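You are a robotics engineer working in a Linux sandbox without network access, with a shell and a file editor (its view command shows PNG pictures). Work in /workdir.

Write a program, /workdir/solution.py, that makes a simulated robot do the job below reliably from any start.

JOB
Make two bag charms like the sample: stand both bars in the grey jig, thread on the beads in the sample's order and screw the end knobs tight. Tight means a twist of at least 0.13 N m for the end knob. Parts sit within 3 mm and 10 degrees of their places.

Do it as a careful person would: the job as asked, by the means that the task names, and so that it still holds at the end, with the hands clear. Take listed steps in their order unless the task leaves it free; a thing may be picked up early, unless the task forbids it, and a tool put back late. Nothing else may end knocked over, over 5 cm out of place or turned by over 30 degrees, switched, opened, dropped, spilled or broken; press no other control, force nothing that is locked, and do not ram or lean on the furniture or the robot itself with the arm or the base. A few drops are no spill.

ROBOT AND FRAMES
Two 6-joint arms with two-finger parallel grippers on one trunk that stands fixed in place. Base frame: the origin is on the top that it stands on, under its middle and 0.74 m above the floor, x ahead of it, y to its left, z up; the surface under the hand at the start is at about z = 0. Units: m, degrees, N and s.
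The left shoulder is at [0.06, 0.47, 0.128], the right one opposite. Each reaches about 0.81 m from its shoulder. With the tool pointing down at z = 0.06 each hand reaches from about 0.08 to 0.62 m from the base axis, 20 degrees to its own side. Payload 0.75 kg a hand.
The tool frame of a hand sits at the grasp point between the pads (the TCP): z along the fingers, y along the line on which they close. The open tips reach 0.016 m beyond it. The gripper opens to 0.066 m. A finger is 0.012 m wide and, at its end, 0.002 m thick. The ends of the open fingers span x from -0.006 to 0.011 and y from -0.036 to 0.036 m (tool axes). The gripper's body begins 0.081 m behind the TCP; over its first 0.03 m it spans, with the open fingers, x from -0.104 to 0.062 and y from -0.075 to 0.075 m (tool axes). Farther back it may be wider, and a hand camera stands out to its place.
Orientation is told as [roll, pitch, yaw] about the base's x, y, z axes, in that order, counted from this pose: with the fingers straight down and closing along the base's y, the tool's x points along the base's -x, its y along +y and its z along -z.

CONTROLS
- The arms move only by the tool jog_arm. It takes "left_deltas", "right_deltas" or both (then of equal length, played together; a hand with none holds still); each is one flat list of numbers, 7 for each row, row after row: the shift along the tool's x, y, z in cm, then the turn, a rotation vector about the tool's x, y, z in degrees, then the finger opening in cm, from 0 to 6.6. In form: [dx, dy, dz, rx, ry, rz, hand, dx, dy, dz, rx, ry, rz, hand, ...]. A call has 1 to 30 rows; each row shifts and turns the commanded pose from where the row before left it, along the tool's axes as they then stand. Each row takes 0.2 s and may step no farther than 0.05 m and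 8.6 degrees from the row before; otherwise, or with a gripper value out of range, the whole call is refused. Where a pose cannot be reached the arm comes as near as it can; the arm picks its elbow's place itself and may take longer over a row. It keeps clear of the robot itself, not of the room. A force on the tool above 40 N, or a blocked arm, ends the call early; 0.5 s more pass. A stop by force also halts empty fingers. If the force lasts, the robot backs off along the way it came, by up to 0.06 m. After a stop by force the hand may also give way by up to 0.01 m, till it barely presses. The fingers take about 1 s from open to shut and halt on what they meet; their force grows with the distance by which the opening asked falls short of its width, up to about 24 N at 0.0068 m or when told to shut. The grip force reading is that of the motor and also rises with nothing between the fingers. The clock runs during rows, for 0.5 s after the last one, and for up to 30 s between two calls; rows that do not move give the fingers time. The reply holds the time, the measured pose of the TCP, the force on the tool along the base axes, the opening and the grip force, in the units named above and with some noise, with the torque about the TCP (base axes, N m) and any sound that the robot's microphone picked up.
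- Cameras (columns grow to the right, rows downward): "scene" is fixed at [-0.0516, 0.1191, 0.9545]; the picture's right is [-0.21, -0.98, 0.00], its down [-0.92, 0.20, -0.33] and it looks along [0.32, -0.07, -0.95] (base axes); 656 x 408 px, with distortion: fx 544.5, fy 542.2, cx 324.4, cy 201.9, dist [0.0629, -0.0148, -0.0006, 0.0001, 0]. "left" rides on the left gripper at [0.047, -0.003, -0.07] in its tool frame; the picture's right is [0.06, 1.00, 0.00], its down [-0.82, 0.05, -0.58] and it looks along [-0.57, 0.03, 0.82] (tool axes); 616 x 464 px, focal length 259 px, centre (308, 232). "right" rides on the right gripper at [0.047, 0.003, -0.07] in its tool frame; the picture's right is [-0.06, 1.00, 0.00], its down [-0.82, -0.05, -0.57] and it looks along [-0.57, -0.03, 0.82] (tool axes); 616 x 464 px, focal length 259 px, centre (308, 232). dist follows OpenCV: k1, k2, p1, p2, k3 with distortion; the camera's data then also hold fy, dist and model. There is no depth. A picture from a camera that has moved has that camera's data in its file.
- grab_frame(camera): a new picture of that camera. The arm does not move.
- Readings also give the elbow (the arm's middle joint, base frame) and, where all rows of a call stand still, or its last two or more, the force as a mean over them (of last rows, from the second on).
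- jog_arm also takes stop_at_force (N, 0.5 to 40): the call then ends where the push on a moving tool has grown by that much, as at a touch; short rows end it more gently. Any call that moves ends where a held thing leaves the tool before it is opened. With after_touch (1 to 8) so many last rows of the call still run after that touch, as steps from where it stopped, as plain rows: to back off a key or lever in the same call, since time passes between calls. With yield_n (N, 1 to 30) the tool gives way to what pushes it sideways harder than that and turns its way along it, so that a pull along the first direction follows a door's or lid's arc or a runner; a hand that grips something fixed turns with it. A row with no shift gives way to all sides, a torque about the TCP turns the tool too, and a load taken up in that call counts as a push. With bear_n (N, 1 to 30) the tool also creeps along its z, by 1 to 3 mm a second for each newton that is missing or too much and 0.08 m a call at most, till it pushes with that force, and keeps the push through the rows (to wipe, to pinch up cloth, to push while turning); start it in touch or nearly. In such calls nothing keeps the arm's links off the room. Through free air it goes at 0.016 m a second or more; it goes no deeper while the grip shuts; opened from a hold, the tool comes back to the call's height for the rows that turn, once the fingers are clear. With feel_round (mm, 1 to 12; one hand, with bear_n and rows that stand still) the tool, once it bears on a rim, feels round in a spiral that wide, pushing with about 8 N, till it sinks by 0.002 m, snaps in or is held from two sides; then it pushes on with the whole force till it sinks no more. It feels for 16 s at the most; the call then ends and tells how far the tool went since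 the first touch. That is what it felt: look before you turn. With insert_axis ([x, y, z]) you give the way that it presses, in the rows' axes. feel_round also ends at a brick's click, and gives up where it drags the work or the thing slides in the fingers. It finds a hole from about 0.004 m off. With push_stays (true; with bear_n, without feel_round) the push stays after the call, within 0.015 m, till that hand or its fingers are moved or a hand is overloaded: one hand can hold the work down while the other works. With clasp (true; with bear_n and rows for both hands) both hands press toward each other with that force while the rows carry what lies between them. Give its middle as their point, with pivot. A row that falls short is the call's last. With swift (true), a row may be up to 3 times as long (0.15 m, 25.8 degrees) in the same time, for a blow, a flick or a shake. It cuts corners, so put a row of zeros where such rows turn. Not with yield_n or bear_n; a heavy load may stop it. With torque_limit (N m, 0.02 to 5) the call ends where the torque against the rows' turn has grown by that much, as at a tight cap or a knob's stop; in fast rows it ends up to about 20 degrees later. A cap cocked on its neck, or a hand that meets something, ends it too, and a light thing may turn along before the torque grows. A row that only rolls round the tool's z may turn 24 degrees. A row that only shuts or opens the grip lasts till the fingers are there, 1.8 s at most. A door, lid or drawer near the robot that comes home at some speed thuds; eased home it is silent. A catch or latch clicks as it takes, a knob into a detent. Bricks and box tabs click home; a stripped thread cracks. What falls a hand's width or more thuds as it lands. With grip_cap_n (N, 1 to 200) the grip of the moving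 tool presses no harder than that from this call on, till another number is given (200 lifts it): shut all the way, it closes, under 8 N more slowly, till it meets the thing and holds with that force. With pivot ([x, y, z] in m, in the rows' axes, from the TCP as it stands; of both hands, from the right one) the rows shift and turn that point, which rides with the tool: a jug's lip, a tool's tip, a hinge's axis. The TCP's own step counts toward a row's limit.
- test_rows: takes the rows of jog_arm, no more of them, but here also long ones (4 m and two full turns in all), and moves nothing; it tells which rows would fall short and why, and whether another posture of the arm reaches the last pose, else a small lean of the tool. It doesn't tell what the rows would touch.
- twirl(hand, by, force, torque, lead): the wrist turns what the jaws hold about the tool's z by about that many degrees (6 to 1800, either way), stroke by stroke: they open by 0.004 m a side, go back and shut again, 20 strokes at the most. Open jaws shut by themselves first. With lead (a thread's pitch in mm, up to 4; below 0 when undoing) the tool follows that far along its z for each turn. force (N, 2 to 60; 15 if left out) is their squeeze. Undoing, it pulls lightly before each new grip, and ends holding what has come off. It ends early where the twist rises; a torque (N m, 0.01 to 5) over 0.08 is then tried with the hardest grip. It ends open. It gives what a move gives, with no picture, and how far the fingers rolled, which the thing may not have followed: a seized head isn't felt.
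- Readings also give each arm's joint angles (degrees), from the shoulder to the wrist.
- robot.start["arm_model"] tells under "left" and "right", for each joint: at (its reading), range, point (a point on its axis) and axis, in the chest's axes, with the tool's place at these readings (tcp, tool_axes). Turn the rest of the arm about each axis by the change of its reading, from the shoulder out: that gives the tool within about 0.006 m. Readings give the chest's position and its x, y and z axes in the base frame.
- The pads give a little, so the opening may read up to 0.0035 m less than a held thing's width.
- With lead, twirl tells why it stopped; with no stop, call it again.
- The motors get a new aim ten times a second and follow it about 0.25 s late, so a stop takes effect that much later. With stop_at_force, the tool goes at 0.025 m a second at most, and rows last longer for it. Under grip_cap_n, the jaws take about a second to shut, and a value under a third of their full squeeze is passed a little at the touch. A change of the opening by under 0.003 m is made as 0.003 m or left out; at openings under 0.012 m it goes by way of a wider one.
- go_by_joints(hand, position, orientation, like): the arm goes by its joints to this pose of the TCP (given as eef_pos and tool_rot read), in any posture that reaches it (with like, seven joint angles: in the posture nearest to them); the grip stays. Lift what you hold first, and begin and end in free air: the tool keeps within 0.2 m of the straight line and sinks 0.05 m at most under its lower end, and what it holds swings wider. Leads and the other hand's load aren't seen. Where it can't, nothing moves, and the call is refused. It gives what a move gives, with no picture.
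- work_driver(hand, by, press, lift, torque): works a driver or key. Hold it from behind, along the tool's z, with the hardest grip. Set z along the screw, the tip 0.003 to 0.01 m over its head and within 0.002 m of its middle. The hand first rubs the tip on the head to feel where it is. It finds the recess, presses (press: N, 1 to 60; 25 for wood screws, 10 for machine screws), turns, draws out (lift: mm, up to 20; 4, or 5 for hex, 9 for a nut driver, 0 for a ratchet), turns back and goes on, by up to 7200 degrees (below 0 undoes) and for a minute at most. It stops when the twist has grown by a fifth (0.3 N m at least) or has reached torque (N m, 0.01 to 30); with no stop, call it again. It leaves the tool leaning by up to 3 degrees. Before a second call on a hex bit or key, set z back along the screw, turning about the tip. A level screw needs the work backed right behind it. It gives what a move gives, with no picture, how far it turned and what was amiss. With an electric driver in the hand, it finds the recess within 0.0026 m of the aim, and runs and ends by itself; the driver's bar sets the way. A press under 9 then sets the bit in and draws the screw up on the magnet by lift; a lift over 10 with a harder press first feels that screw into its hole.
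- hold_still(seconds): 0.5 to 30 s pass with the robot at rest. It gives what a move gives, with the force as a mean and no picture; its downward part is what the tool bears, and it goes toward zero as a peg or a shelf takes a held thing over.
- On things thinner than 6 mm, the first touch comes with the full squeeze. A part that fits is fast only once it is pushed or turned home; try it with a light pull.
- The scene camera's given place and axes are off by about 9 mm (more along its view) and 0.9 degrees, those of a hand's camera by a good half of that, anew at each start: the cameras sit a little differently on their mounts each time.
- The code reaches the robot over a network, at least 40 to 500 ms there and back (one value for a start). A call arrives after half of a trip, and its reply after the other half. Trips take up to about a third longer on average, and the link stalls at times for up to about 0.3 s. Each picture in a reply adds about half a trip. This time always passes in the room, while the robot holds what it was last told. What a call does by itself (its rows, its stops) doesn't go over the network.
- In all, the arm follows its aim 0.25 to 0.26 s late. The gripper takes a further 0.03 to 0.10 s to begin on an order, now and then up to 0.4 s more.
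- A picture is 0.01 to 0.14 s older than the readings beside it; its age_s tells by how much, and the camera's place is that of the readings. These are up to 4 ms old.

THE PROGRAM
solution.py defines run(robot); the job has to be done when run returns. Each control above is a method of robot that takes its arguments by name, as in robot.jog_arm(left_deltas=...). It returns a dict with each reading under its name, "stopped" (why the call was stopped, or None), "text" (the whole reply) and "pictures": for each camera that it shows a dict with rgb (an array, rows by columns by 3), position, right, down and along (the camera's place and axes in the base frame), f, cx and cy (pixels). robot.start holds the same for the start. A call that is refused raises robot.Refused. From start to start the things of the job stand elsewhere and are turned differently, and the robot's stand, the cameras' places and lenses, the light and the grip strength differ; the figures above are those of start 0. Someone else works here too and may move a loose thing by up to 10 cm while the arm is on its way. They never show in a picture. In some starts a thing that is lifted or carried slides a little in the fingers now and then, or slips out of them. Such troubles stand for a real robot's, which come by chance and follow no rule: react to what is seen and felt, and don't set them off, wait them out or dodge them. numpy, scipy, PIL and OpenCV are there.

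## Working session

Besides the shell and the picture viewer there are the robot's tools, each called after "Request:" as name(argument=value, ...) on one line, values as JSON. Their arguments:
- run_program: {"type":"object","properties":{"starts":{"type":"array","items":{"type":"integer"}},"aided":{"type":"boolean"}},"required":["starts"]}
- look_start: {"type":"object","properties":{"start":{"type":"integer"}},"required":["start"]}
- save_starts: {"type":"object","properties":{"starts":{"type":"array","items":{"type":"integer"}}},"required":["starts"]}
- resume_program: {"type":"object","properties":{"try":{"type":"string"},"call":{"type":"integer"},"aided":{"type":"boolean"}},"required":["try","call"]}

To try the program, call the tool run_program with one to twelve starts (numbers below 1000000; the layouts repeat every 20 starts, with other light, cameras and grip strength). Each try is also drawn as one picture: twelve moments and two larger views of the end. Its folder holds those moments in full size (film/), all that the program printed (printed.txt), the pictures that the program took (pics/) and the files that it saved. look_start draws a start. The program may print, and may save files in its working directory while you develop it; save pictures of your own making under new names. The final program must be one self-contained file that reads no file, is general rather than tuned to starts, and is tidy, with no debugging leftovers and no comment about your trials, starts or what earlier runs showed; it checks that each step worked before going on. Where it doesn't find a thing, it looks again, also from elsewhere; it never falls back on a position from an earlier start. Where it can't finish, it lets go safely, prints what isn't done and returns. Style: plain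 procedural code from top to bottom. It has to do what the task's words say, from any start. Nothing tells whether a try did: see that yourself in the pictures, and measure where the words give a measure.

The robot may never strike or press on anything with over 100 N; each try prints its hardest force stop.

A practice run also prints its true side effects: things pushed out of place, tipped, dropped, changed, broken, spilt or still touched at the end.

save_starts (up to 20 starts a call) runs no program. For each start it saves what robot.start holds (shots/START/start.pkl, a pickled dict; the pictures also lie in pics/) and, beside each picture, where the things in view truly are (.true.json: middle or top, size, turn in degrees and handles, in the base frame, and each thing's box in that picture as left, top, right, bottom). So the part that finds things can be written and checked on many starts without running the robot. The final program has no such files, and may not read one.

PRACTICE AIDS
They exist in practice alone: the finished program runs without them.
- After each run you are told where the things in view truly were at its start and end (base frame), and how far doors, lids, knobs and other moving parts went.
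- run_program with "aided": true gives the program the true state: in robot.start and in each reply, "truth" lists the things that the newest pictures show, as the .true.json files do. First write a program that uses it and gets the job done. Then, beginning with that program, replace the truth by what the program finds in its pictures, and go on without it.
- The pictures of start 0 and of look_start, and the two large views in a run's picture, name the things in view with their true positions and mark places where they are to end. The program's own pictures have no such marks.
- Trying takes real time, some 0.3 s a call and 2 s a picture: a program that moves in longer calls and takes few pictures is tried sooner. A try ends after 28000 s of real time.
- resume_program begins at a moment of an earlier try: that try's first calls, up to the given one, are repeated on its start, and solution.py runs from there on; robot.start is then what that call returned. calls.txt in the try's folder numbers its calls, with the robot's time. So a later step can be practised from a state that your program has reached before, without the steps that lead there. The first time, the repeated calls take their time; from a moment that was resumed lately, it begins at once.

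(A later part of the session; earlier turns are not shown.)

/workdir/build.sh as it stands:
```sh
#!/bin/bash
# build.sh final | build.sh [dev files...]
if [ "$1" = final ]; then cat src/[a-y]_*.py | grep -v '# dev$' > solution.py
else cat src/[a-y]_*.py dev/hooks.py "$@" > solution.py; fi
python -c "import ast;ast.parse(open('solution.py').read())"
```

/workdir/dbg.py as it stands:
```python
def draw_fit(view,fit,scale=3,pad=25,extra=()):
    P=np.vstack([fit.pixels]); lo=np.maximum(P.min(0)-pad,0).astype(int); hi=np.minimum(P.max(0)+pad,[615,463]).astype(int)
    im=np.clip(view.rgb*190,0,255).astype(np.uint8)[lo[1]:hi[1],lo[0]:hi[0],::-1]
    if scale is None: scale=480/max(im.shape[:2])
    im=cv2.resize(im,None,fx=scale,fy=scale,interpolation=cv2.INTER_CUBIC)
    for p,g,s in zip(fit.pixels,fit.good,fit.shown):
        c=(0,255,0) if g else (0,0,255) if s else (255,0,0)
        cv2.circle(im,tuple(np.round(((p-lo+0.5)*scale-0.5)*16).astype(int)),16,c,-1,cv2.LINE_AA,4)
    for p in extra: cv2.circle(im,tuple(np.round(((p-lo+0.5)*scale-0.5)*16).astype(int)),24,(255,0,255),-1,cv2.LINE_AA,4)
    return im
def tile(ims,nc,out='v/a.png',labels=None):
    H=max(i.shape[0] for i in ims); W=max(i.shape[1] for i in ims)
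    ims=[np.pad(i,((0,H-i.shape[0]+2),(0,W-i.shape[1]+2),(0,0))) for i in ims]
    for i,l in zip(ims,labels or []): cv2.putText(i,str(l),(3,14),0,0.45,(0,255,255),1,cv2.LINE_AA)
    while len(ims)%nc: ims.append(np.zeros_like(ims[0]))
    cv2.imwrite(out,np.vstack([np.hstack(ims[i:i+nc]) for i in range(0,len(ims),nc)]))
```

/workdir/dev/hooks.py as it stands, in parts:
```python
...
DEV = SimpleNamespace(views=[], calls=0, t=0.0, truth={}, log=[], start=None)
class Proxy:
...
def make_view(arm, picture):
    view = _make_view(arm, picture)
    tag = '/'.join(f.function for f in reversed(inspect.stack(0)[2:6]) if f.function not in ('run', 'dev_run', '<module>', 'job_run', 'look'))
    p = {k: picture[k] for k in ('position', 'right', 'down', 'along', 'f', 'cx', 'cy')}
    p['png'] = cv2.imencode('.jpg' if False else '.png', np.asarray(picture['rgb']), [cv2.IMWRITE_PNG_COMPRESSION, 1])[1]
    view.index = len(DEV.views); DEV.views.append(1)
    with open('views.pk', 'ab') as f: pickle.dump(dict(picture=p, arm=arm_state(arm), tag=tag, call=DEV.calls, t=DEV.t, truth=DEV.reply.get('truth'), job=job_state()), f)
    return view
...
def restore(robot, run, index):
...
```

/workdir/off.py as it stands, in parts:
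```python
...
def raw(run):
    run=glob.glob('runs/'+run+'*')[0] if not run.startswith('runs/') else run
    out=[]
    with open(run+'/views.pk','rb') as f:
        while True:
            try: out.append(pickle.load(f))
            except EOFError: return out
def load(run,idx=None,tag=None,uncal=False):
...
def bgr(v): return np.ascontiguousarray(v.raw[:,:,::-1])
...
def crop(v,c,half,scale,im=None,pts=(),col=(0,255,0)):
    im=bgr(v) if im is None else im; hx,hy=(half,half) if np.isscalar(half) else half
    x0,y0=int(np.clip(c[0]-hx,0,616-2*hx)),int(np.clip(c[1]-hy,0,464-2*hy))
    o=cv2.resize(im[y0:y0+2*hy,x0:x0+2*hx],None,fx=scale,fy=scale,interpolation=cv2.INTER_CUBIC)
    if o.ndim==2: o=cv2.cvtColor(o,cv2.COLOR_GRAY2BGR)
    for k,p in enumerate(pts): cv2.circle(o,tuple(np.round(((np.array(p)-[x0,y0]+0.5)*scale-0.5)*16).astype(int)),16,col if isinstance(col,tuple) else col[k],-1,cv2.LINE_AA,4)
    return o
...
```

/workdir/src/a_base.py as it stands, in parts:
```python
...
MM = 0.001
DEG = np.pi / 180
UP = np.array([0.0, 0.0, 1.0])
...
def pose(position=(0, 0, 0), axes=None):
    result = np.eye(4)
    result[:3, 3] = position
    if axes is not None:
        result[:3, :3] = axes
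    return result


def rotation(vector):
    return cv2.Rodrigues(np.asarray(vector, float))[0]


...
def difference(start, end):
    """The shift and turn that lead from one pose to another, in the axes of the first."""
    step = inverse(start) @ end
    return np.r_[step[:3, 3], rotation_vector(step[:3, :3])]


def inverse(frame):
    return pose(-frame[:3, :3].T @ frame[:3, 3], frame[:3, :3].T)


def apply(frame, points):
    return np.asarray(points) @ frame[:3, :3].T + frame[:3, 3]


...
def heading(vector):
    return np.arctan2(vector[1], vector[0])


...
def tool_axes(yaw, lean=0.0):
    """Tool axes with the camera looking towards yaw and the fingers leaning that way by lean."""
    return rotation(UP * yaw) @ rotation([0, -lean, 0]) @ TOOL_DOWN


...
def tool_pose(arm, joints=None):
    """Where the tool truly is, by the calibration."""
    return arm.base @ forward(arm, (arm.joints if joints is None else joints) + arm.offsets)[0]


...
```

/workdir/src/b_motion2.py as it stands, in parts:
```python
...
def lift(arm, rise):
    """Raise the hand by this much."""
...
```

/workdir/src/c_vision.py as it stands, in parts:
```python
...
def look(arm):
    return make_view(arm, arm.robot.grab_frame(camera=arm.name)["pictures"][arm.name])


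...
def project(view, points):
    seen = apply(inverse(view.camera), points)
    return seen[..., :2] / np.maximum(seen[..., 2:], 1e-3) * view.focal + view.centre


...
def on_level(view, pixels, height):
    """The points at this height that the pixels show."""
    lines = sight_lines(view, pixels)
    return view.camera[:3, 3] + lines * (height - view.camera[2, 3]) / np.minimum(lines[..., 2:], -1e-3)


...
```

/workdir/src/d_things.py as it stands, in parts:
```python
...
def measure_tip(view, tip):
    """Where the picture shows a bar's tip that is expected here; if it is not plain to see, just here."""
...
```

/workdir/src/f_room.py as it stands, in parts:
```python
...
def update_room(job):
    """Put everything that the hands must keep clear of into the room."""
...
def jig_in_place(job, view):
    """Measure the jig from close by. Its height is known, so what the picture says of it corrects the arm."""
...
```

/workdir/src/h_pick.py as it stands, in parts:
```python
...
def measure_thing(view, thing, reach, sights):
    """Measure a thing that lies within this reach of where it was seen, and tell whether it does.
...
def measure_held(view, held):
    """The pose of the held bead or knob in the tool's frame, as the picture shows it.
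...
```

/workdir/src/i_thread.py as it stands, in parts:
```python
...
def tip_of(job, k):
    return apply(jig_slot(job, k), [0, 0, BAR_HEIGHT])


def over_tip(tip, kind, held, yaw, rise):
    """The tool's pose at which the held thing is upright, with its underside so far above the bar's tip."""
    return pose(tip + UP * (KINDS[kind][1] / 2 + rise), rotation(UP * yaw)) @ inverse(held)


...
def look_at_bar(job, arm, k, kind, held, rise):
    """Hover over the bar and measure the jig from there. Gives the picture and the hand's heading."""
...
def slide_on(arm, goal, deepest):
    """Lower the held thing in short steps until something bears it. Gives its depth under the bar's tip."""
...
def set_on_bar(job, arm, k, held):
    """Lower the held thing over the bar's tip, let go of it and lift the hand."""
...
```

```bash
cd /workdir && cat src/h_pick.py; grep -n "held\|PICK\|chose" runs/088_start125/log.txt | tail -12
```

```text
# ---------------------------------------------------------------- taking a bead or a knob

def rest_of(thing):
    """How high a thing's middle is over what it lies on."""
    axis = thing.pose[:3, 2]
    return np.max(profile_of(thing.kind) @ [np.hypot(axis[0], axis[1]), -axis[2]])


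def grasp_of(thing, yaw, lean):
    """The tool's pose at which the pads hold the thing by its middle, with their lowest corner off the floor."""
    over = min(rest_of(thing) - 2.6 * MM, 5 * MM)
    slope, side = np.tan(max(abs(lean), 1e-6)), np.copysign(1, lean)
    inside = (min(over / slope, PAD_WIDTH / np.cos(lean) - over * slope) - over * slope) / 2
    corner = thing.pose[:3, 3] - rotation(UP * yaw) @ [side * inside, 0, over]
    return pose(corner, tool_axes(yaw, lean)) @ pose([-side * PAD_WIDTH / 2, 0, -FINGERTIP])


def opening_for(kind):
    return 2 * KINDS[kind][0] + 12 * MM


def grasp_plan(arm, thing, leans, overlap):
    """The best way for this arm to take the thing with one of these leans, or None."""
    options = []
    for lean, cost in leans.items():
        for yaw, off in yaws_from(arm, thing.pose[:3, 3]):
            grasp = grasp_of(thing, yaw, lean)
            options.append(SimpleNamespace(cost=cost + 0.3 * off, poses=[grasp, shifted(grasp, UP * 0.04)],
                                           arm=arm, thing=thing, yaw=yaw, lean=lean))
    return choose(arm, options, opening_for(thing.kind), id(thing), overlap=overlap)


def sight_to(view, place):
    """The line of sight to a place, as the projection across it and its start."""
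    line = unit(place - view.camera[:3, 3])
    return np.eye(3) - np.outer(line, line), view.camera[:3, 3]


def crossing(sights, height):
    """The point where these lines of sight cross; if they hardly do, it lies near this height."""
    sights = sights + [(np.diag([0, 0, 0.02]), UP * height)]
    return np.linalg.solve(sum(across for across, _ in sights), sum(across @ start for across, start in sights))


def measure_thing(view, thing, reach, sights):
    """Measure a thing that lies within this reach of where it was seen, and tell whether it does.

    Its height comes from where this line of sight crosses the earlier ones.
    """
    spread = np.r_[3 * MM, 3 * MM, 2 * MM, [0.01 * DEG] * 3]
    fit = fit_round(view, thing.kind, thing.pose, grid(np.eye(3)[0], reach, np.eye(3)[1], reach), spread)
    say('  ', thing.kind, 'fit %.2f c%.2f s%.2f' % (fit.score, fit.colour, fit.strength), (fit.pose[:3, 3] - thing.pose[:3, 3]) / MM, truth_of(view, thing))  # dev
    if fit.score < 0.3 or fit.colour < (0.2 if sights else 0.4) or fit.strength < 0.42:
        return False
    sights.append(sight_to(view, fit.pose[:3, 3]))
    weighted = sights[:1] + [(across / len(sights[1:]), start) for across, start in sights[1:]]
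    height = np.clip(crossing(weighted, thing.height)[2], thing.height - 7 * MM, thing.height + 7 * MM)
    thing.pose = pose(on_level(view, project(view, fit.pose[:3, 3]), height), thing.pose[:3, :3])
    say('      dz %.1f size dz %.1f' % ((height - thing.height) / MM, (fit.pose[2, 3] - thing.height) / MM))  # dev
    return True


def pick_up(job, plan):
    """Take a bead or a knob as planned. Gives its pose in the tool's frame, or None if it is not there."""
    arm, thing, sights = plan.arm, plan.thing, []

    def over_thing(rise):
        return shifted(grasp_of(thing, plan.yaw, plan.lean), UP * rise)

    arm.grip = opening_for(thing.kind)
    shifts = np.array([[38, 0, 50], [45, 0, 85], [0, 45, 50], [0, -45, 50], [20, 0, 45], [0, 0, 45]]) * MM
    first = choose(arm, [SimpleNamespace(cost=cost, poses=[over_thing(0) @ pose(-shift)])
                         for cost, shift in enumerate(shifts)], arm.grip)
    travel(arm, over_thing(40 * MM) if first is None else first.poses[0])
    if not measure_thing(look(arm), thing, 12 * MM, sights):
        return None
    move(arm, over_thing(32 * MM), over_thing(16 * MM))
    for tolerance in np.array([0, 1.7, 2, 2.5, 3]) * MM:
        view = look(arm)
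        if arm.force[2] > 12 or not measure_thing(view, thing, 5 * MM, sights):
            break
        rep(arm, over_thing(0), ' grasp')  # dev
        if np.abs(miss_of(arm, over_thing(0))).max() < tolerance:
            return close_on(job, arm, view, plan)
        step_through(arm, over_thing, [0] if tolerance else [5 * MM, 0])
    lift(arm, 40 * MM)
    return None


def close_on(job, arm, view, plan):
    """Grip the thing between the open fingers and lift it. Gives its pose in the tool's frame.

    From now on it counts as astray, until it has been seen on its bar.
    """
    held = inverse(view.tool) @ pose(plan.thing.pose[:3, 3], rotation(UP * plan.yaw))
    held[1, 3] = 0
    set_grip(arm, 0)
    forget(job, plan.thing)
    job.astray.append(plan.thing.kind)
    if arm.width > 2 * KINDS[plan.thing.kind][0] + 1.5 * MM:
        raise Trouble(f"the fingers have closed on more than a {name_of(plan.thing.kind)}")
    arm.holding, arm.source = plan.thing.kind, view.tool
    lift(arm, 35 * MM)
    return measure_held(look(arm), held)


def measure_held(view, held):
    """The pose of the held bead or knob in the tool's frame, as the picture shows it.

    The picture tells the line of sight to the thing well and its distance badly. So the thing is put on that
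    line, at the nearest point; if that is far off, at the point that a slide up or down would lead to.
    """
    kind, guess = view.arm.holding, view.tool @ held
    shifts = grid(UP, 9 * MM, view.tool[:3, 1], 1.5 * MM, 0.3 * MM)
    fit = fit_round(view, kind, guess, shifts, np.r_[2 * MM, 1 * MM, 2 * MM, np.array([0.01, 3, 0.01]) * DEG])
    if fit.score < 0.4:
        say('  held ?? %.2f' % fit.score)  # dev
        return held
    sight, change = unit(fit.pose[:3, 3] - view.camera[:3, 3]), fit.pose[:3, 3] - guess[:3, 3]
    slid = abs(np.cross(change, sight) @ view.tool[:3, 1]) > 1.6 * MM
    weighted = sight * [1, 1, 0.06 if slid else 1]
    change = change - sight * (change @ weighted) / (sight @ weighted)
    say('  held%s %.2f c%.2f s%.2f w %.1f' % (' SLID' * int(slid), fit.score, fit.colour, fit.strength, view.grip / MM), held[:3, 3] / MM, guess[:3, :3].T @ change / MM, 'fit', difference(view.tool @ held, fit.pose)[[0, 1, 2, 4]] * [1000, 1000, 1000, 57.3], truth_in_hand(view, kind))  # dev
    return pose(apply(inverse(view.tool), guess[:3, 3] + change), held[:3, :3])
26:[115 162s v37]   chose cost 0.30 room 11 {'yaw': -63, 'lean': 0}
27:[115 162s v37]   chose cost 0.17 room 12 {'yaw': -67, 'lean': 0}
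36:[126 178s v41]   held 0.66 c0.99 s0.65 w 13.4 [ 0.97  0.   11.15] [ 0.08 -0.24  0.04] fit [ 0.44 -0.23 -0.57  0.24] true-tool [-10.   3. -10.] tilt 0
38:[129 182s v42]   held 0.55 c0.55 s0.71 w 13.4 [ 0.89 -0.24 11.1 ] [0.26 0.27 0.16] fit [ 0.    0.26  0.59 -1.28] true-tool [ -8.   2. -12.] tilt 0
```

```bash
cd /workdir && cat > dev/e36.py <<'E'
def run(robot):
    robot = Proxy(robot)
    job = restore(robot, '088_start125', 42)
    for a in (job.left, job.right): a.lead = np.zeros(6); a.holding = None
    arm = job.left; job.working = arm
    arm.holding, arm.grip = 'teal', 0
    job.charms[0].beads = ['teal', 'white', 'pink', 'yellow', 'blue']; update_room(job)
    held = pose(np.array([0.97, 0, 11.15]) * MM, tool_axes(0, 0).T)
    print('F', arm.force, 'w', arm.width, 'bead-tip', (apply(tool_pose(arm), held[:3, 3]) - tip_of(job, 1)) / MM, 'yaw', (heading(tool_pose(arm)[:3, 1]) - np.pi / 2) / DEG)
    look(arm)
    print([(t['name'], t['centre'], t['tilt']) for t in DEV.reply['truth'] if 'teal' in t['name'] or 'bar' in t['name']])
    lift(arm, 15 * MM)
    try:
        set_on_bar(job, arm, 1, held)
    finally:
        for l in DEV.log:
            if any(w in l for w in ('AIM', ' at ', 'MISSED', 'THREADED', 'held')): print(l[:170])
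E
./build.sh dev/e36.py
```

```text
(no output)
```

Request:
resume_program(try="086_start125", call=285, aided=true)

```text
start 125: the program ran to its end; ended at 344 s after 18 calls; force stops 0; side effects: none; picture: runs/089_start125/film.png
truly, at the start (base frame, m): beading jig middle [0.159, -0.07, 0.012], turned -74.0 degrees; charm bar middle [0.27, -0.13, 0.055], turned -108.0 degrees; teal bead middle [0.307, 0.182, 0.011], turned 105.0 degrees; white bead middle [0.33, 0.099, 0.009], turned 105.0 degrees; pink bead middle [0.219, 0.158, 0.012], turned 105.0 degrees; yellow bead middle [0.241, 0.075, 0.009], turned 105.0 degrees; blue bead middle [0.23, 0.117, 0.011], turned 105.0 degrees; charm bar middle [0.255, -0.178, 0.055], turned -108.0 degrees; teal bead middle [0.252, 0.212, 0.011], turned 105.0 degrees; white bead middle [0.274, 0.129, 0.009], turned 105.0 degrees; pink bead middle [0.286, 0.087, 0.012], turned 105.0 degrees; yellow bead middle [0.207, 0.2, 0.009], turned 105.0 degrees; blue bead middle [0.319, 0.141, 0.011], turned 105.0 degrees; end knob middle [0.456, -0.053, 0.008], turned 30.0 degrees; end knob middle [0.391, -0.187, 0.008], turned -110.0 degrees; sample charm middle [0.385, -0.046, 0.075], turned -81.0 degrees
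truly, at the end (base frame, m): beading jig middle [0.159, -0.07, 0.012], turned -74.0 degrees; charm bar middle [0.149, -0.037, 0.057], turned -74.0 degrees; teal bead middle [0.149, -0.036, 0.04], turned 87.0 degrees; white bead middle [0.333, 0.102, 0.009], turned 106.0 degrees; pink bead middle [0.221, 0.16, 0.012], turned 106.0 degrees; yellow bead middle [0.169, -0.104, 0.078], turned 87.0 degrees; blue bead middle [0.233, 0.118, 0.011], turned 106.0 degrees; charm bar middle [0.169, -0.104, 0.057], turned -73.0 degrees; teal bead middle [0.169, -0.104, 0.04], turned 59.0 degrees; white bead middle [0.169, -0.104, 0.052], turned 107.0 degrees; pink bead middle [0.169, -0.104, 0.065], turned 62.0 degrees; yellow bead middle [0.209, 0.201, 0.009], turned 106.0 degrees; blue bead middle [0.169, -0.104, 0.089], turned 78.0 degrees; end knob middle [0.456, -0.053, 0.008], turned 30.0 degrees; end knob middle [0.391, -0.187, 0.008], turned -110.0 degrees; bar holder middle [0.262, -0.154, 0.011], turned -109.0 degrees
F [-0.9 -0.1  6.7] w 0.0134 bead-tip [ 0.68 -1.27  4.53] yaw -79.2534136324225
[('charm bar', [0.149, -0.037, 0.057], 1), ('teal bead', [0.149, -0.04, 0.113], 0), ('charm bar', [0.169, -0.104, 0.057], 0), ('teal bead', [0.169, -0.104, 0.04], 0), ('bar holder', [0.262, -0.154, 0.011], 0)]
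[5 332s v1]   held 0.64 c0.59 s0.69 w 13.4 [ 0.97  0.   11.15] [1.23 0.08 0.76] fit [-0.66  0.02  3.83 -2.52] true-tool [-9.  2. -9.] tilt 1
[5 332s v1]   AIM [0.00043, -0.00547, 0.03996] yaw -79
[6 333s v1]  at 19.0 miss out/side/up [ 0.53 -0.57  0.31] rot [-0.1  0.2  0.1] Fz 2.3 w 13.4
[7 334s v1]  at 12.0 miss out/side/up [-0.59 -0.8  -0.58] rot [ 0.  -0.3 -0. ] Fz 2.3 w 13.4
[8 335s v1]  at 8.0 miss out/side/up [0.66 0.88 0.3 ] rot [ 0. -0. -0.] Fz -5.0 w 13.4
[9 335s v1]  at 5.0 miss out/side/up [-0.68  0.21 -0.1 ] rot [-0.1  0.4 -0. ] Fz 2.8 w 13.4
[10 336s v1]  at 2.5 miss out/side/up [-0.33  0.32 -1.5 ] rot [-0.1  0.2 -0. ] Fz 1.9 w 13.4
[11 337s v1]  at -2.5 miss out/side/up [-0.01  0.34  0.91] rot [-0.1 -0.  -0.1] Fz 2.4 w 13.4
[12 338s v1]  at -5.0 miss out/side/up [0.26 0.06 0.32] rot [-0.1 -0.2 -0.1] Fz 4.9 w 13.4
[13 339s v1]  at -8.0 miss out/side/up [0.41 0.21 0.31] rot [-0.1 -0.1 -0.1] Fz 5.0 w 13.4
[14 340s v1]  at -12.0 miss out/side/up [-0.05 -0.64 -0.31] rot [ 0.1  0.1 -0.1] Fz 2.8 w 13.4
[15 340s v1]  at -19.0 miss out/side/up [-0.5   0.02 -0.31] rot [-0.1  0.5  0.4] Fz 4.4 w 13.4
```

```bash
cd /workdir && cat off.py | head -50; cat runs/086_start125/pics/314_left.json; grep -n "def make_view" -A28 solution.py; grep -n "def jig_in_place" -A25 solution.py; grep -n "def fit_round" -A32 solution.py; grep -n "def tip_outline" -A14 solution.py;  grep -n "^def look(" -A10 solution.py
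```

```text
import pickle,glob,time,sys,json
exec(''.join(l for f in sorted(glob.glob('src/[a-y]_*.py')) for l in open(f) if not l.rstrip().endswith('# dev')))
exec(open('dbg.py').read())
np.set_printoptions(suppress=True,precision=2,linewidth=200)
def raw(run):
    run=glob.glob('runs/'+run+'*')[0] if not run.startswith('runs/') else run
    out=[]
    with open(run+'/views.pk','rb') as f:
        while True:
            try: out.append(pickle.load(f))
            except EOFError: return out
def load(run,idx=None,tag=None,uncal=False):
    R=raw(run); last={r['arm']['name']:r['arm'] for r in R}; V={}
    for k,r in enumerate(R):
        if idx is not None and k not in idx: continue
        if tag is not None and tag not in r['tag']: continue
        a=dict(r['arm']); 
        if not a['offsets'].any() and not uncal:
            for key in('offsets','mount','base'): a[key]=last[a['name']][key]
        a['whites']=list(a['whites'][:-1] if len(a['whites'])<12 else a['whites'])
        arm=SimpleNamespace(**a,room={}); p=dict(r['picture']); p['rgb']=cv2.imdecode(p['png'],1)
        v=make_view(arm,p); v.tag=r['tag']; v.index=k; v.call=r['call']; v.truth=r['truth']; v.raw=p['rgb']; v.t=r['t']; v.job=SimpleNamespace(**r['job']) if r.get('job') else None; V[k]=v
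    return V
def bgr(v): return np.ascontiguousarray(v.raw[:,:,::-1])
def shown(v): return np.clip(v.rgb*190,0,255).astype(np.uint8)[:,:,::-1].copy()
def crop(v,c,half,scale,im=None,pts=(),col=(0,255,0)):
    im=bgr(v) if im is None else im; hx,hy=(half,half) if np.isscalar(half) else half
    x0,y0=int(np.clip(c[0]-hx,0,616-2*hx)),int(np.clip(c[1]-hy,0,464-2*hy))
    o=cv2.resize(im[y0:y0+2*hy,x0:x0+2*hx],None,fx=scale,fy=scale,interpolation=cv2.INTER_CUBIC)
    if o.ndim==2: o=cv2.cvtColor(o,cv2.COLOR_GRAY2BGR)
    for k,p in enumerate(pts): cv2.circle(o,tuple(np.round(((np.array(p)-[x0,y0]+0.5)*scale-0.5)*16).astype(int)),16,col if isinstance(col,tuple) else col[k],-1,cv2.LINE_AA,4)
    return o
def tri(obs):
    A=np.zeros((3,3));b=np.zeros(3)
    for v,p in obs:
        d=sight_lines(v,np.array(p,float)); M=np.eye(3)-np.outer(d,d); A+=M; b+=M@v.camera[:3,3]
    return np.linalg.solve(A,b)
def each(run,want=lambda tag:True):
    for k,r in enumerate(raw(run)):
        if not want(r['tag']): continue
        a=dict(r['arm']); a['whites']=list(a['whites'][:-1] if len(a['whites'])<12 else a['whites'])
        arm=SimpleNamespace(**a,room={}); p=dict(r['picture']); p['rgb']=cv2.imdecode(p['png'],1)
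        v=make_view(arm,p); v.tag=r['tag']; v.index=k; v.call=r['call']; v.truth=r['truth']; v.raw=p['rgb']; v.t=r['t']; v.job=SimpleNamespace(**r['job']) if r.get('job') else None
        yield k,v
if __name__=='__main__':
    run=sys.argv[1]
    if len(sys.argv)==2:
        for k,r in enumerate(raw(run)): print(k,r['call'],r['arm']['name'],r['tag'])
    else:
        nc=int(sys.argv[2]); sc=float(sys.argv[3]); idx=[]
{"position": [0.1373, 0.0055, 0.2182], "right": [0.9642, 0.2644, -0.0215], "down": [0.2291, -0.7891, 0.57], "along": [0.1337, -0.5544, -0.8214], "f": 259.2, "cx": 308.0, "cy": 232.0, "age_s": 0.027}495:def make_view(arm, picture):
496-    """A picture with its camera. Colours are scaled so that the table is white, with the value 1."""
497-    view = SimpleNamespace(arm=arm, focal=picture["f"], grip=arm.width)
498-    view.centre = np.array([picture["cx"], picture["cy"]]) - 0.5
499-    rgb = np.asarray(picture["rgb"], np.float32)
500-    if len(arm.whites) < 12:
501-        arm.whites.append(table_colour(rgb))
502-    view.rgb = cv2.GaussianBlur(rgb / np.median(arm.whites, axis=0), (0, 0), 0.7)
503-    view.grey = view.rgb.mean(axis=2)
504-    view.warmth = view.rgb[..., 0] - view.rgb[..., 2]
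505-    joints = solve_joints(arm, told_camera(picture) @ inverse(arm.told_mount), arm.joints)
506-    view.joints = arm.joints if joints is None else joints
507-    place_view(view)
508-    view.free = beside_fingers(view)
509-    return view
510-
511-
512-def beside_fingers(view):
513-    """A mask of the pixels that the fingers do not hide."""
514-    corners = np.array([[7.5, 0, 16], [7.5, 3, 16], [-6, 0, 16], [-6, 3, 16], [13, 3, -34], [15, 50, -34],
515-                        [-30, 5, -52], [0, 8, -75], [20, 60, -70]]) * MM + [0, view.grip / 2, 0]
516-    mask = np.ones(view.grey.shape, np.float32)
517-    for side in (-1, 1):
518-        pixels = project(view, apply(view.tool, corners * [1, side, 1]))
519-        cv2.fillConvexPoly(mask, cv2.convexHull(np.round(pixels).astype(np.int32)), 0)
520-    return cv2.erode(mask, np.ones((7, 7), np.uint8))
521-
522-
523-def place_view(view):
--
2036:def make_view(arm, picture):
2037-    view = _make_view(arm, picture)
2038-    tag = '/'.join(f.function for f in reversed(inspect.stack(0)[2:6]) if f.function not in ('run', 'dev_run', '<module>', 'job_run', 'look'))
2039-    p = {k: picture[k] for k in ('position', 'right', 'down', 'along', 'f', 'cx', 'cy')}
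2040-    p['png'] = cv2.imencode('.jpg' if False else '.png', np.asarray(picture['rgb']), [cv2.IMWRITE_PNG_COMPRESSION, 1])[1]
2041-    view.index = len(DEV.views); DEV.views.append(1)
2042-    with open('views.pk', 'ab') as f: pickle.dump(dict(picture=p, arm=arm_state(arm), tag=tag, call=DEV.calls, t=DEV.t, truth=DEV.reply.get('truth'), job=job_state()), f)
2043-    return view
2044-def log(line): open('log.txt', 'a').write(line + '\n'); DEV.log.append(line)
2045-def say(*a): log('[%d %.0fs v%d] ' % (DEV.calls, DEV.t, len(DEV.views) - 1) + ' '.join(map(str, a)))
2046-def summary():
2047-    odd = [l for l in DEV.log if any(w in l for w in ('MISSED', 'DROPPED', 'TROUBLE', 'NOT PICKED', 'SLID', 'heard'))]
2048-    for l in odd[:5]: print(l[:70])
2049-    print(len(odd), 'events;', [l[l.index('turned'):] for l in DEV.log if 'TIGHTENED' in l])
2050-def show_cal(arm):
2051-    m = difference(arm.told_mount, arm.mount); b = difference(np.eye(4), arm.base)
2052-    say(arm.name, 'dq', arm.offsets / DEG, 'cam', m[:3] / MM, m[3:] / DEG, 'base', b[:3] / MM, b[3:] / DEG)
2053-def truth(robot, name): return [t for t in robot.start['truth'] if t['name'] == name]
2054-def rep(arm, goal, tag):
2055-    t = tool_pose(arm); d = goal[:3,:3].T @ miss_of(arm, goal); m = miss_of(arm, goal); y = goal[:3, 1]; x = np.cross(y, UP)
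2056-    say(tag, 'miss out/side/up', np.array([m @ x, m @ y, m[2]]) / MM, 'rot', (difference(goal, t)[3:] / DEG).round(1), 'Fz', arm.force[2], 'w %.1f' % (arm.width / MM))
2057-def extra(reply):
2058-    return ' | '.join(l for l in reply['text'].split('\n') if not l.startswith(('left_', 'right_', 'chest', 'time_s')))
2059-def true_things(kind):
2060-    return [t for t in DEV.reply.get('truth') or [] if t['name'].split()[-1] != 'jig' and 'holder' not in t['name'] and kind in t['name'].split()]
2061-def truth_of(view, thing):
2062-    T = true_things(thing.kind)
2063-    if not T: return ''
2064-    t = min(T, key=lambda t: np.linalg.norm(np.array(t['centre']) - thing.pose[:3, 3]))
1195:def jig_in_place(job, view):
1196-    """Measure the jig from close by. Its height is known, so what the picture says of it corrects the arm."""
1197-    spread = np.array([4 * MM, 4 * MM, 1.5 * MM, 0.25 * DEG, 0.25 * DEG, 2 * DEG])
1198-    fit = fit_jig(view, job.jig, spread, (8, 5, 3, 2, 2), open_slots(job))
1199-    say('  jig %.2f n%d' % (fit.score, fit.good.sum()), difference(job.jig, fit.pose) * ([1000] * 3 + [57.3] * 3))  # dev
1200-    if fit.score < 0.6 or fit.good.sum() < 20:
1201-        return False
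1202-    view.arm.base = shifted(view.arm.base, UP * (JIG_SIZE[2] - fit.pose[2, 3]))
1203-    place_view(view)
1204-    job.jig = level(fit.pose, JIG_SIZE[2])
1205-    update_room(job)
1206-    return True
1207-
1208-
1209-def facing_like(frame, earlier):
1210-    """A block's frame, turned by half a turn if that is nearer to how it stood."""
1211-    return frame if frame[:3, 0] @ earlier[:3, 0] > 0 else frame @ flat_pose(0, 0, np.pi)
1212-
1213-
1214-def find_jig_again(job, arm):
1215-    spread = np.array([10 * MM, 10 * MM, 2 * MM, 0.5 * DEG, 0.5 * DEG, 10 * DEG])
1216-    fit = locate(arm, lambda view: find_jig(view, spread, open_slots(job)), job.jig[:3, 3], "the jig")
1217-    job.jig = facing_like(level(fit.pose, JIG_SIZE[2]), job.jig)
1218-    update_room(job)
1219-
1220-
923:def fit_round(view, kind, guess, shifts, spread):
924-    """Fit a bead or a knob, starting from the best of these shifts; colour tells how much of it has its colour."""
925-    outline = outline_of(kind)
926-    scores = edge_scores(view, outline, guess, shifts)
927-    start = shifted(guess, shifts[scores.argmax()])
928-    fit = fit_outline(view, view.rgb, outline, start, spread, (2.5, 2, 1.5), 0.012, 0.6, in_hand=True)
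929-    middle = project(view, fit.pose[:3, 3])
930-    inner = middle + (fit.pixels[:40] - middle) * np.array([0.55, 0.8])[:, None, None]
931-    fit.colour = looks_like(sample(view.rgb, inner), kind).mean()
932-    fit.strength = scores.max()
933-    return fit
934-
935-
936-def grid(first, first_reach, second, second_reach, step=0.6 * MM):
937-    """Shifts along two directions."""
938-    return np.array([first * a + second * b for a in np.arange(-first_reach, first_reach + step / 2, step)
939-                     for b in np.arange(-second_reach, second_reach + step / 2, step)])
940-
941-
942-# ---------------------------------------------------------------- looking around
943-
944-def camera_on(arm, point, axes, distance, sight=(-0.25, 0, 0.97)):
945-    """The tool's pose from which its camera sees the point well clear of the fingers."""
946-    return pose(point - axes @ (unit(np.array(sight)) * distance + arm.mount[:3, 3]), axes)
947-
948-
949-def look_from_above(arm, place):
950-    """A picture of this place on the table, taken from above everything that stands on it."""
951-    point = np.array([place[0], place[1], 0.0])
952-    outward = heading(point - arm.points[1])
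953-    for lean in np.arange(-10, 50, 5) * DEG:
954-        for distance in np.arange(0.26, 0.45, 0.02):
955-            goal = camera_on(arm, point, tool_axes(outward, lean), distance)
773:def tip_outline(eye):
774-    """The outline of a bar's threaded end, whose frame lies at the very tip."""
775-    end = np.array([[SHAFT_RADIUS, -30 * MM], [SHAFT_RADIUS, -2 * MM], [0.9 * MM, 0]])
776-    points, outward = round_outline(eye, end, 24)
777-    cap = points[:, 2] > -3 * MM
778-    sides = np.outer(np.tile([-1, 1], 5), unit(np.cross(eye, UP)))
779-    flanks = sides * SHAFT_RADIUS - np.outer(np.repeat(np.arange(3, 8), 2) * MM, UP)
780-    return np.vstack([points[cap], flanks]), np.vstack([outward[cap], sides])
781-
782-
783-def measure_tip(view, tip):
784-    """Where the picture shows a bar's tip that is expected here; if it is not plain to see, just here."""
785-    shifts = grid(np.eye(3)[0], 5 * MM, np.eye(3)[1], 5 * MM, 0.2 * MM)
786-    points, outward = tip_outline(view.camera[:3, 3] - tip)
787-    normals = 1.2 * edge_normals(view, pose(tip), points, outward)
484:def look(arm):
485-    return make_view(arm, arm.robot.grab_frame(camera=arm.name)["pictures"][arm.name])
486-
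487-
488-def table_colour(rgb):
489-    colours = rgb[::4, ::4].reshape(-1, 3)
490-    grey = colours.mean(axis=1)
491-    bright = (grey > np.percentile(grey, 60)) & (colours.max(axis=1) <= max(250, np.percentile(colours, 70)))
492-    return np.median(colours[bright] / grey[bright, None], axis=0) * np.median(grey[bright])
493-
494-
```

```bash
cd /workdir && cat > t64.py <<'E'
exec(open('off.py').read().split("if __name__")[0])
R=raw('088'); r=R[42]
a=dict(r['arm']); arm=SimpleNamespace(**a,room={})
job=SimpleNamespace(room={},**r['job'])
def V(n,width,run='086_start125'):
    p=json.load(open(f'runs/{run}/pics/{n}_left.json')); p['rgb']=cv2.imread(f'runs/{run}/pics/{n}_left.png')[:,:,::-1]
    arm.width=width
    v=make_view(arm,p); v.raw=p['rgb']; v.age=p['age_s']; return v
thing=SimpleNamespace(kind='teal',pose=pose([0,0,0.011]),height=0.011)
v=V(302,0.0266); 
thing.pose=pose(on_level(v,np.array([(957-764)/0.62,44/0.62]),0.011))
sights=[]
for n,reach in((302,12),(304,5),(307,5)):
    v=V(n,0.0266); ok=measure_thing(v,thing,reach*MM,sights); print(n,ok,thing.pose[:3,3]/MM,'tool',v.tool[:3,3]/MM,v.age)
yaw=heading(v.tool[:3,1])-np.pi/2
held=inverse(v.tool)@pose(thing.pose[:3,3],rotation(UP*yaw)); held[1,3]=0; print('held',held[:3,3]/MM, 'lean',v.tool[:3,2])
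arm.holding='teal'
v=V(310,0.0134); held=measure_held(v,held); print(310,held[:3,3]/MM)
for n in (314,324,333,341,351,363,372,382):
    v=V(n,0.0134); b=arm.base[2,3]; j=job.jig.copy(); ok=jig_in_place(job,v); held=measure_held(v,held); t0=tip_of(job,1); t=measure_tip(v,t0)
    print(n,ok,'dz %.1f'%((arm.base[2,3]-b)/MM),'jig',difference(j,job.jig)[:2]/MM,'held',held[:3,3]/MM,'tip',t0/MM,(t-t0)/MM,v.age)
E
python t64.py; grep -n "jig \|fit\|dz\|grasp" runs/088_start125/log.txt | tail -12;  grep -n "jig " runs/089_start125/log.txt
```

```text
302 True [274.4   95.39  11.  ] tool [292.81  60.65  72.82] 0.029
304 True [274.47  95.45  10.51] tool [273.67  94.84  40.77] 0.035
307 True [274.38  95.35  10.6 ] tool [275.1   93.05  21.95] 0.035
held [ 2.4   0.   11.33] lean [-0. -0. -1.]
310 [1.99 0.06 6.86]
314 True dz 0.4 jig [0.13 0.07] held [2.08 0.01 6.91] tip [157.08 -38.39 106.  ] [0.4 0.4 0. ] 0.027
324 True dz -0.2 jig [-0.14 -0.07] held [ 1.98 -0.01  6.85] tip [157.19 -38.51 106.  ] [0.6 0.2 0. ] 0.033
333 True dz -0.2 jig [ 0.07 -0.41] held [2.29 0.03 7.04] tip [157.55 -38.34 106.  ] [0.6 0.4 0. ] 0.046
341 True dz 0.4 jig [-0.12  0.45] held [2.11 0.05 6.93] tip [157.11 -38.59 106.  ] [0.6 0.2 0. ] 0.026
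351 True dz -0.3 jig [-0.05 -0.13] held [2.24 0.04 7.01] tip [157.26 -38.59 106.  ] [0.6 0.2 0. ] 0.047
363 True dz 0.3 jig [-0.05 -0.15] held [ 2.26 -0.05  7.02] tip [157.45 -38.59 106.  ] [0.6 0.4 0. ] 0.043
372 True dz -0.2 jig [0.08 0.16] held [2.21 0.06 6.99] tip [157.26 -38.57 106.  ] [0.4 0.4 0. ] 0.052
382 True dz 0.1 jig [ 0.   -0.05] held [ 2.22 -0.03  7.  ] tip [157.31 -38.55 106.  ] [0.6 0.2 0. ] 0.024
28:[118 172s v38]    teal fit 0.93 c1.00 s0.79 [ 0.41 -0.2   2.38] true [252, 212, 11] tilt 0
29:[118 172s v38]       dz 0.0 size dz 2.4
30:[120 174s v39]    teal fit 0.62 c1.00 s0.66 [ 0.36  0.66 -0.01] true [252, 212, 11] tilt 0
31:[120 174s v39]       dz -0.9 size dz -0.0
32:[120 174s v39]  grasp miss out/side/up [ 1.9  -1.58 15.41] rot [ 0.3 -0.2 -0.6] Fz 4.6 w 27.0
33:[123 176s v40]    teal fit 0.68 c1.00 s0.65 [-0.08 -1.14 -1.63] true [252, 212, 11] tilt 0
34:[123 176s v40]       dz -0.8 size dz -2.5
35:[123 176s v40]  grasp miss out/side/up [-0.44 -0.24 -0.76] rot [-0.1  0.3 -0.1] Fz 4.1 w 27.0
36:[126 178s v41]   held 0.66 c0.99 s0.65 w 13.4 [ 0.97  0.   11.15] [ 0.08 -0.24  0.04] fit [ 0.44 -0.23 -0.57  0.24] true-tool [-10.   3. -10.] tilt 0
37:[129 182s v42]   jig 0.89 n67 [-0.08 -0.04 -0.47 -0.01 -0.05  0.29]
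38:[129 182s v42]   held 0.55 c0.55 s0.71 w 13.4 [ 0.89 -0.24 11.1 ] [0.26 0.27 0.16] fit [ 0.    0.26  0.59 -1.28] true-tool [ -8.   2. -12.] tilt 0
50:[143 194s v43]   jig 0.95 n91 [-0.1  -0.09 -0.32  0.   -0.1  -0.01]
1:[5 332s v1]   jig 0.88 n67 [-0.02 -0.25 -0.11  0.01  0.01  0.23]
```

```bash
cd /workdir && for d in runs/0[5-7][0-9]_*; do [ -f $d/log.txt ] && echo "$(echo $d | cut -c6-8) $(grep -c AIM $d/log.txt) $(grep -c MISSED $d/log.txt) $(grep -c SLID $d/log.txt)"; done | awk '{a[$1]+=$2;m[$1]+=$3;s[$1]+=$4} END{for(k in a) if(a[k]>5) print k,a[k],m[k],s[k]}' | sort; grep -H "SLID" runs/0[5-7][0-9]_*/log.txt | cut -c6-190 | tail -30
cat > t65.py <<'E'
exec(open('off.py').read().split("if __name__")[0])
V=load('089'); 
for k,v in V.items():
    job=SimpleNamespace(room={},**vars(v.job)); v.arm.holding='teal'
    b=v.arm.base[2,3]; j=job.jig.copy(); ok=jig_in_place(job,v)
    held=pose(np.array([2.1,0,6.9])*MM,tool_axes(0,0).T); held=measure_held(v,held)
    t0=tip_of(job,1); p=apply(v.tool,held[:3,3]); q=on_level(v,project(v,p),t0[2]+7*MM)
    print(k,ok,'dz %.1f'%((v.arm.base[2,3]-b)/MM),difference(j,job.jig)[:2]/MM,held[:3,3]/MM,'believed',(p-t0)/MM,'at contact',(q-t0)/MM, 'tip',(measure_tip(v,t0)-t0)/MM)
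cv2.imwrite('v/a.png',np.hstack([crop(v,(308,190),(45,90),5,im=(255*(bgr(v)/255.)**.6).astype(np.uint8)) for v in V.values()]))
E
python t65.py
```

```text
055 144 12 4
056 141 3 1
057 151 7 4
073 91 0 2
055_start54/log.txt:[321 422s v84]   held SLID 0.70 c0.97 s0.63 w 18.1 [-0.5   0.   11.67] [0.33 0.9  3.75] fit [ 0.18  0.89  4.03 -2.2 ] 
055_start56/log.txt:[209 299s v60]   held SLID 0.93 c0.96 s0.72 w 15.1 [ 0.71  0.   13.17] [0.32 0.15 3.23] fit [ 1.41  0.38  1.19 -2.03] 
055_start57/log.txt:[124 180s v41]   held SLID 0.59 c1.00 s0.65 w 13.4 [-0.79  0.   11.94] [0.31 0.14 3.2 ] fit [0.27 0.13 3.27 0.29] 
055_start60/log.txt:[351 389s v88]   held SLID 0.61 c0.96 s0.68 w 17.9 [-0.8   0.    9.59] [-0.32 -0.56 -4.16] fit [-0.55 -0.62 -3.74  1.82] 
056_start69/log.txt:[202 255s v58]   held SLID 0.80 c0.99 s0.73 w 18.1 [-0.48  0.   12.38] [ 0.19 -0.37  2.67] fit [ 1.03 -0.33  1.79  2.42] 
057_start72/log.txt:[225 274s v67]   held SLID 0.62 c1.00 s0.83 w 15.3 [ 6.1   0.   14.84] [ 0.06 -0.34  1.92] fit [ 1.41 -0.27  1.29  1.26] 
057_start76/log.txt:[154 228s v47]   held SLID 0.82 c1.00 s0.69 w 15.4 [-0.97  0.   13.26] [0.25 0.42 2.7 ] fit [ 1.16  0.44  1.2  -0.18] 
057_start76/log.txt:[349 440s v90]   held SLID 0.82 c0.99 s0.74 w 16.4 [ 0.7   0.   14.02] [-0.37  0.51 -2.98] fit [-1.65  0.48 -0.51  2.06] 
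057_start78/log.txt:[555 747s v113]   held SLID 0.40 c0.90 s0.73 w 13.8 [ 1.57  0.   10.97] [0.33 1.33 3.13] fit [0.88 1.3  2.31 0.17] 
073_start86/log.txt:[624 799s v111]   held SLID 0.65 c1.00 s0.74 w 13.8 [ 0.8   0.   11.19] [ 0.21 -0.9   2.82] fit [ 1.28 -0.97  1.03 -0.92] 
073_start87/log.txt:[168 270s v53]   held SLID 0.91 c1.00 s0.74 w 15.1 [-0.33  0.   13.78] [0.43 0.73 3.81] fit [ 1.23  0.68  2.41 -0.63] 
079_start86/log.txt:[162 349s v51]   held SLID 0.71 c1.00 s0.68 w 15.5 [ 2.06  0.   13.31] [ 0.31 -0.45  2.87] fit [ 0.46 -0.45  2.6  -1.91] true-tool [ -8.   8. -12.] tilt 0
0 True dz 0.2 [-0.18 -0.22] [ 2.5  -0.05  7.14] believed [-0.09 -0.9   9.09] at contact [ 0.18 -2.15  7.  ] tip [0.2 4.6 0. ]
1 True dz 0.1 [-0.02 -0.25] [2.09 0.01 6.89] believed [ 0.52 -2.77 43.46] at contact [  5.46 -24.72   7.  ] tip [0.6 0.4 0. ]
```

View /workdir/v/a.png

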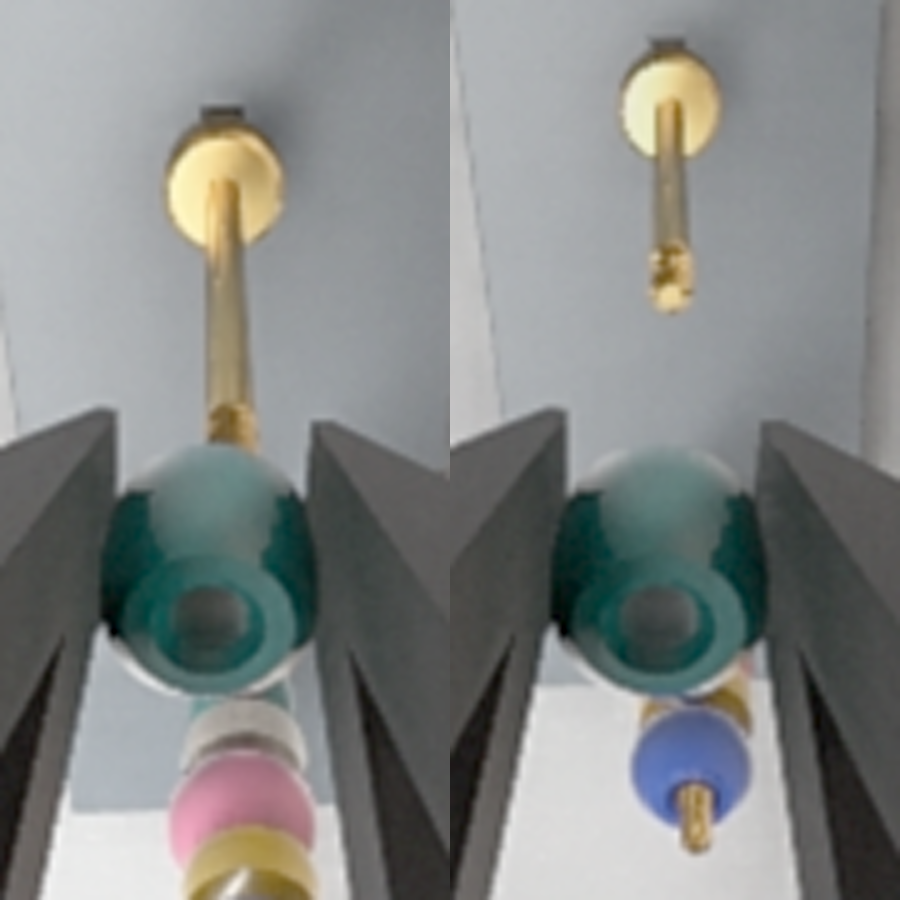

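```bash
cd /workdir && for f in runs/05[5-7]_*/log.txt; do grep -B3 -H MISSED $f | grep -v '^--' | sed -e 's/runs\///; s/\/log.txt//; s/miss out\/side\/up//; s/rot \[[^]]*\]//; s/\[[0-9]* [0-9]*s v[0-9]*\]//' | awk '/MISSED/{print $1,$NF, b; b=""; next} {$1=""; b=b" |"$0}'; done | cut -c1-200
```

```text
055_start47: blue  | at -2.5 [0.25 1.16 0.57] Fz 4.7 w 15.4 | at -5.0 [-0.26 -0.47 -1.94] Fz 7.5 w 15.4 | at -12.0 [ 0.44 -1.19 4.96] Fz 11.1 w 15.4
055_start47: blue  | at -8.0 [-0.13 0.13 1.03] Fz 6.8 w 15.4 | at -12.0 [ 0.31 -1.77 4.63] Fz 7.9 w 15.4 | at -19.0 [ 4.82 -1.5 11.54] Fz 18.0 w 15.6
055_start47: blue  | at -5.0 [1.52 0.47 1.37] Fz 2.2 w 15.4 | at -8.0 [ 0.24 -0.11 1.07] Fz 4.1 w 15.4 | at -12.0 [ 1.75 -0.38 4.77] Fz 12.1 w 15.4
055_start47: blue  | at -5.0 [-0.64 0.09 1.62] Fz 5.5 w 15.4 | at -8.0 [ 0.36 -0.41 1.22] Fz 4.5 w 15.4 | at -12.0 [ 2.46 -0.27 4.73] Fz 11.9 w 15.4
055_start47: blue  | at -5.0 [-0.46 0.57 -0.51] Fz 4.0 w 15.4 | at -8.0 [-0.53 0.92 1.28] Fz 2.3 w 15.4 | at -12.0 [ 2.97 -0.03 4.8 ] Fz 11.7 w 15.4
055_start47: blue  | at 2.5 [ 0.65 0.62 -0.54] Fz 4.0 w 15.4 | at 0.0 [0.56 0.66 1.46] Fz 6.4 w 15.4 | at -2.5 [2.37 0.05 3.77] Fz 13.8 w 15.4
055_start47: blue  | at -8.0 [-1.04 -0.17 1.12] Fz 2.7 w 15.4 | at -12.0 [ 0.82 -0.36 4.53] Fz 7.7 w 15.4 | at -19.0 [ 5.14 -0.88 11.24] Fz 18.4 w 15.4
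055_start47: blue  | at 5.0 [-0.15 -0.03 -0.1 ] Fz 3.2 w 15.4 | at 2.5 [ 0.1 -1.63 -1.01] Fz 3.4 w 15.4 | at -2.5 [2.3 0.4 2.7] Fz 12.6 w 15.4
055_start47: blue  | at -5.0 [-0.95 0.42 -0.45] Fz 4.1 w 15.4 | at -8.0 [-0.43 -0.22 1.35] Fz 6.0 w 15.4 | at -12.0 [ 1.31 -0.16 4.86] Fz 9.5 w 15.4
055_start56: blue  | at 2.5 [-0.95 0.42 -1.84] Fz -1.1 w 15.1 | at -2.5 [1.98 0.59 3.35] Fz 2.4 w 15.1 | at -5.0 [2.31 0.7 5.7 ] Fz 11.6 w 15.1
055_start60: pink  | at 0.0 [2.63 1.03 3.03] Fz 3.9 w 17.9 | at -2.5 [-0.33 0.16 3.14] Fz 3.6 w 17.9 | at -5.0 [ 1.5 -0.03 5.44] Fz 10.0 w 17.9
055_start60: pink  | at 0.0 [2.19 0.98 3.94] Fz 2.1 w 17.9 | at -2.5 [1.96 1.94 3.18] Fz 4.9 w 17.9 | at -5.0 [0.75 0.87 5.6 ] Fz 10.4 w 17.9
056_start58: white  | at -2.5 [-1.37 0.23 -1.73] Fz 3.2 w 15.3 | at -8.0 [-1.2 0.13 3.69] Fz 0.0 w 15.3 | at -12.0 [1.85 0.58 6.93] Fz 5.0 w 15.3
056_start62: blue  | at 0.0 [ 2.16 -1.44 3.45] Fz 2.2 w 15.2 | at -2.5 [2.34 0.26 3.11] Fz 2.8 w 15.2 | at -5.0 [ 1.7 -0.59 5.42] Fz 9.3 w 15.2
056_start69: teal  | at -2.5 [-0.48 0.85 -2.19] Fz 2.0 w 13.4 | at -8.0 [-0.83 -0.01 3.4 ] Fz -2.6 w 13.4 | at -12.0 [ 0.1 -0.17 6.81] Fz 2.1 w 13.4
057_start75: teal  | at 0.0 [-1.15 -0.29 2.42] Fz -1.4 w 13.6 | at -2.5 [-0.01 -0.37 4.9 ] Fz -0.7 w 13.6 | at -5.0 [ 3.03 -0.19 4.06] Fz 12.8 w 13.6
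057_start75: knob  | at 0.0 [ 0.71 -0.72 -1.07] Fz 2.5 w 13.9 | at -5.0 [ 0.18 -0.2 1.92] Fz 7.3 w 13.9 | at -8.0 [ 2.11 -0.16 4.88] Fz 12.3 w 13.9
057_start75: knob  | at 0.0 [ 0.23 -0.37 1.98] Fz 2.0 w 13.9 | at -2.5 [ 0.13 -0.31 1.57] Fz 4.0 w 13.9 | at -5.0 [ 2.3 -0.28 2.05] Fz 11.7 w 13.9
057_start77: knob  | at 0.0 [0.19 1.96 1.46] Fz 3.3 w 13.7 | at -2.5 [0.61 1.44 2.65] Fz 7.6 w 13.7 | at -5.0 [1.51 0.22 5.15] Fz 10.0 w 13.7
057_start78: yellow  | at 2.5 [-0.72 -0.5 -1.1 ] Fz 2.6 w 15.4 | at -2.5 [ 0.76 -1.65 1.43] Fz 5.8 w 15.4 | at -5.0 [2.09 0.71 3.91] Fz 12.5 w 15.4
057_start79: teal  | at 8.0 [0.53 0.31 2.22] Fz 2.2 w 13.3 | at 5.0 [-0.46 1.77 -3.11] Fz 3.4 w 13.3 | at 0.0 [0.77 0.03 0.2 ] Fz 8.4 w 13.3
057_start79: blue  | at 0.0 [0.73 1.98 1.6 ] Fz 2.7 w 15.4 | at -2.5 [0.26 0.56 2.13] Fz 4.9 w 15.4 | at -5.0 [ 2.22 -0.54 3.77] Fz 15.6 w 15.4
```

```bash
cd /workdir && cat > dev/e36.py <<'E'
def run(robot):
    robot = Proxy(robot)
    job = restore(robot, '088_start125', 42)
    for a in (job.left, job.right): a.lead = np.zeros(6); a.holding = None
    arm = job.left; job.working = arm
    arm.holding, arm.grip = 'teal', 0
    job.charms[0].beads = ['teal', 'white', 'pink', 'yellow', 'blue']; update_room(job)
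    held = pose(np.array([2.1, 0, 6.9]) * MM, tool_axes(0, 0).T)
    lift(arm, 15 * MM)
    for ahead, aside in [(0, 0), (-1.5, 0), (-1.5, 0), (-3, 0), (-4.5, 0), (-6, 0), (1.5, 0), (3, 0), (3, 0), (4.5, 0), (-8, 0), (-1.5, 4)]:
        view, yaw = look_at_bar(job, arm, 1, 'teal', held, 30 * MM)
        held = measure_held(view, held)
        tip = measure_tip(view, tip_of(job, 1))
        aim = tip + rotation(UP * yaw) @ [ahead * MM, aside * MM, 0]
        depth = slide_on(arm, lambda rise: over_tip(aim, 'teal', held, yaw, rise), 20 * MM)
        off = rotation(UP * yaw).T @ (apply(tool_pose(arm), held[:3, 3]) - tip)
        F = arm.force.copy()
        v = look(arm)
        T = [(t['centre'], t['tilt']) for t in DEV.reply['truth'] if ('teal' in t['name'] or 'charm bar' in t['name']) and t['centre'][1] > -0.07 and t['centre'][0] < 0.2]
        print('v%d' % v.index, (ahead, aside), 'depth %.1f' % (depth / MM), 'off', off[:2] / MM, 'F', F, 'held', held[:3, 3] / MM, T)
        lift(arm, 15 * MM + max(depth, 0))
E
./build.sh dev/e36.py
```

```text
(no output)
```

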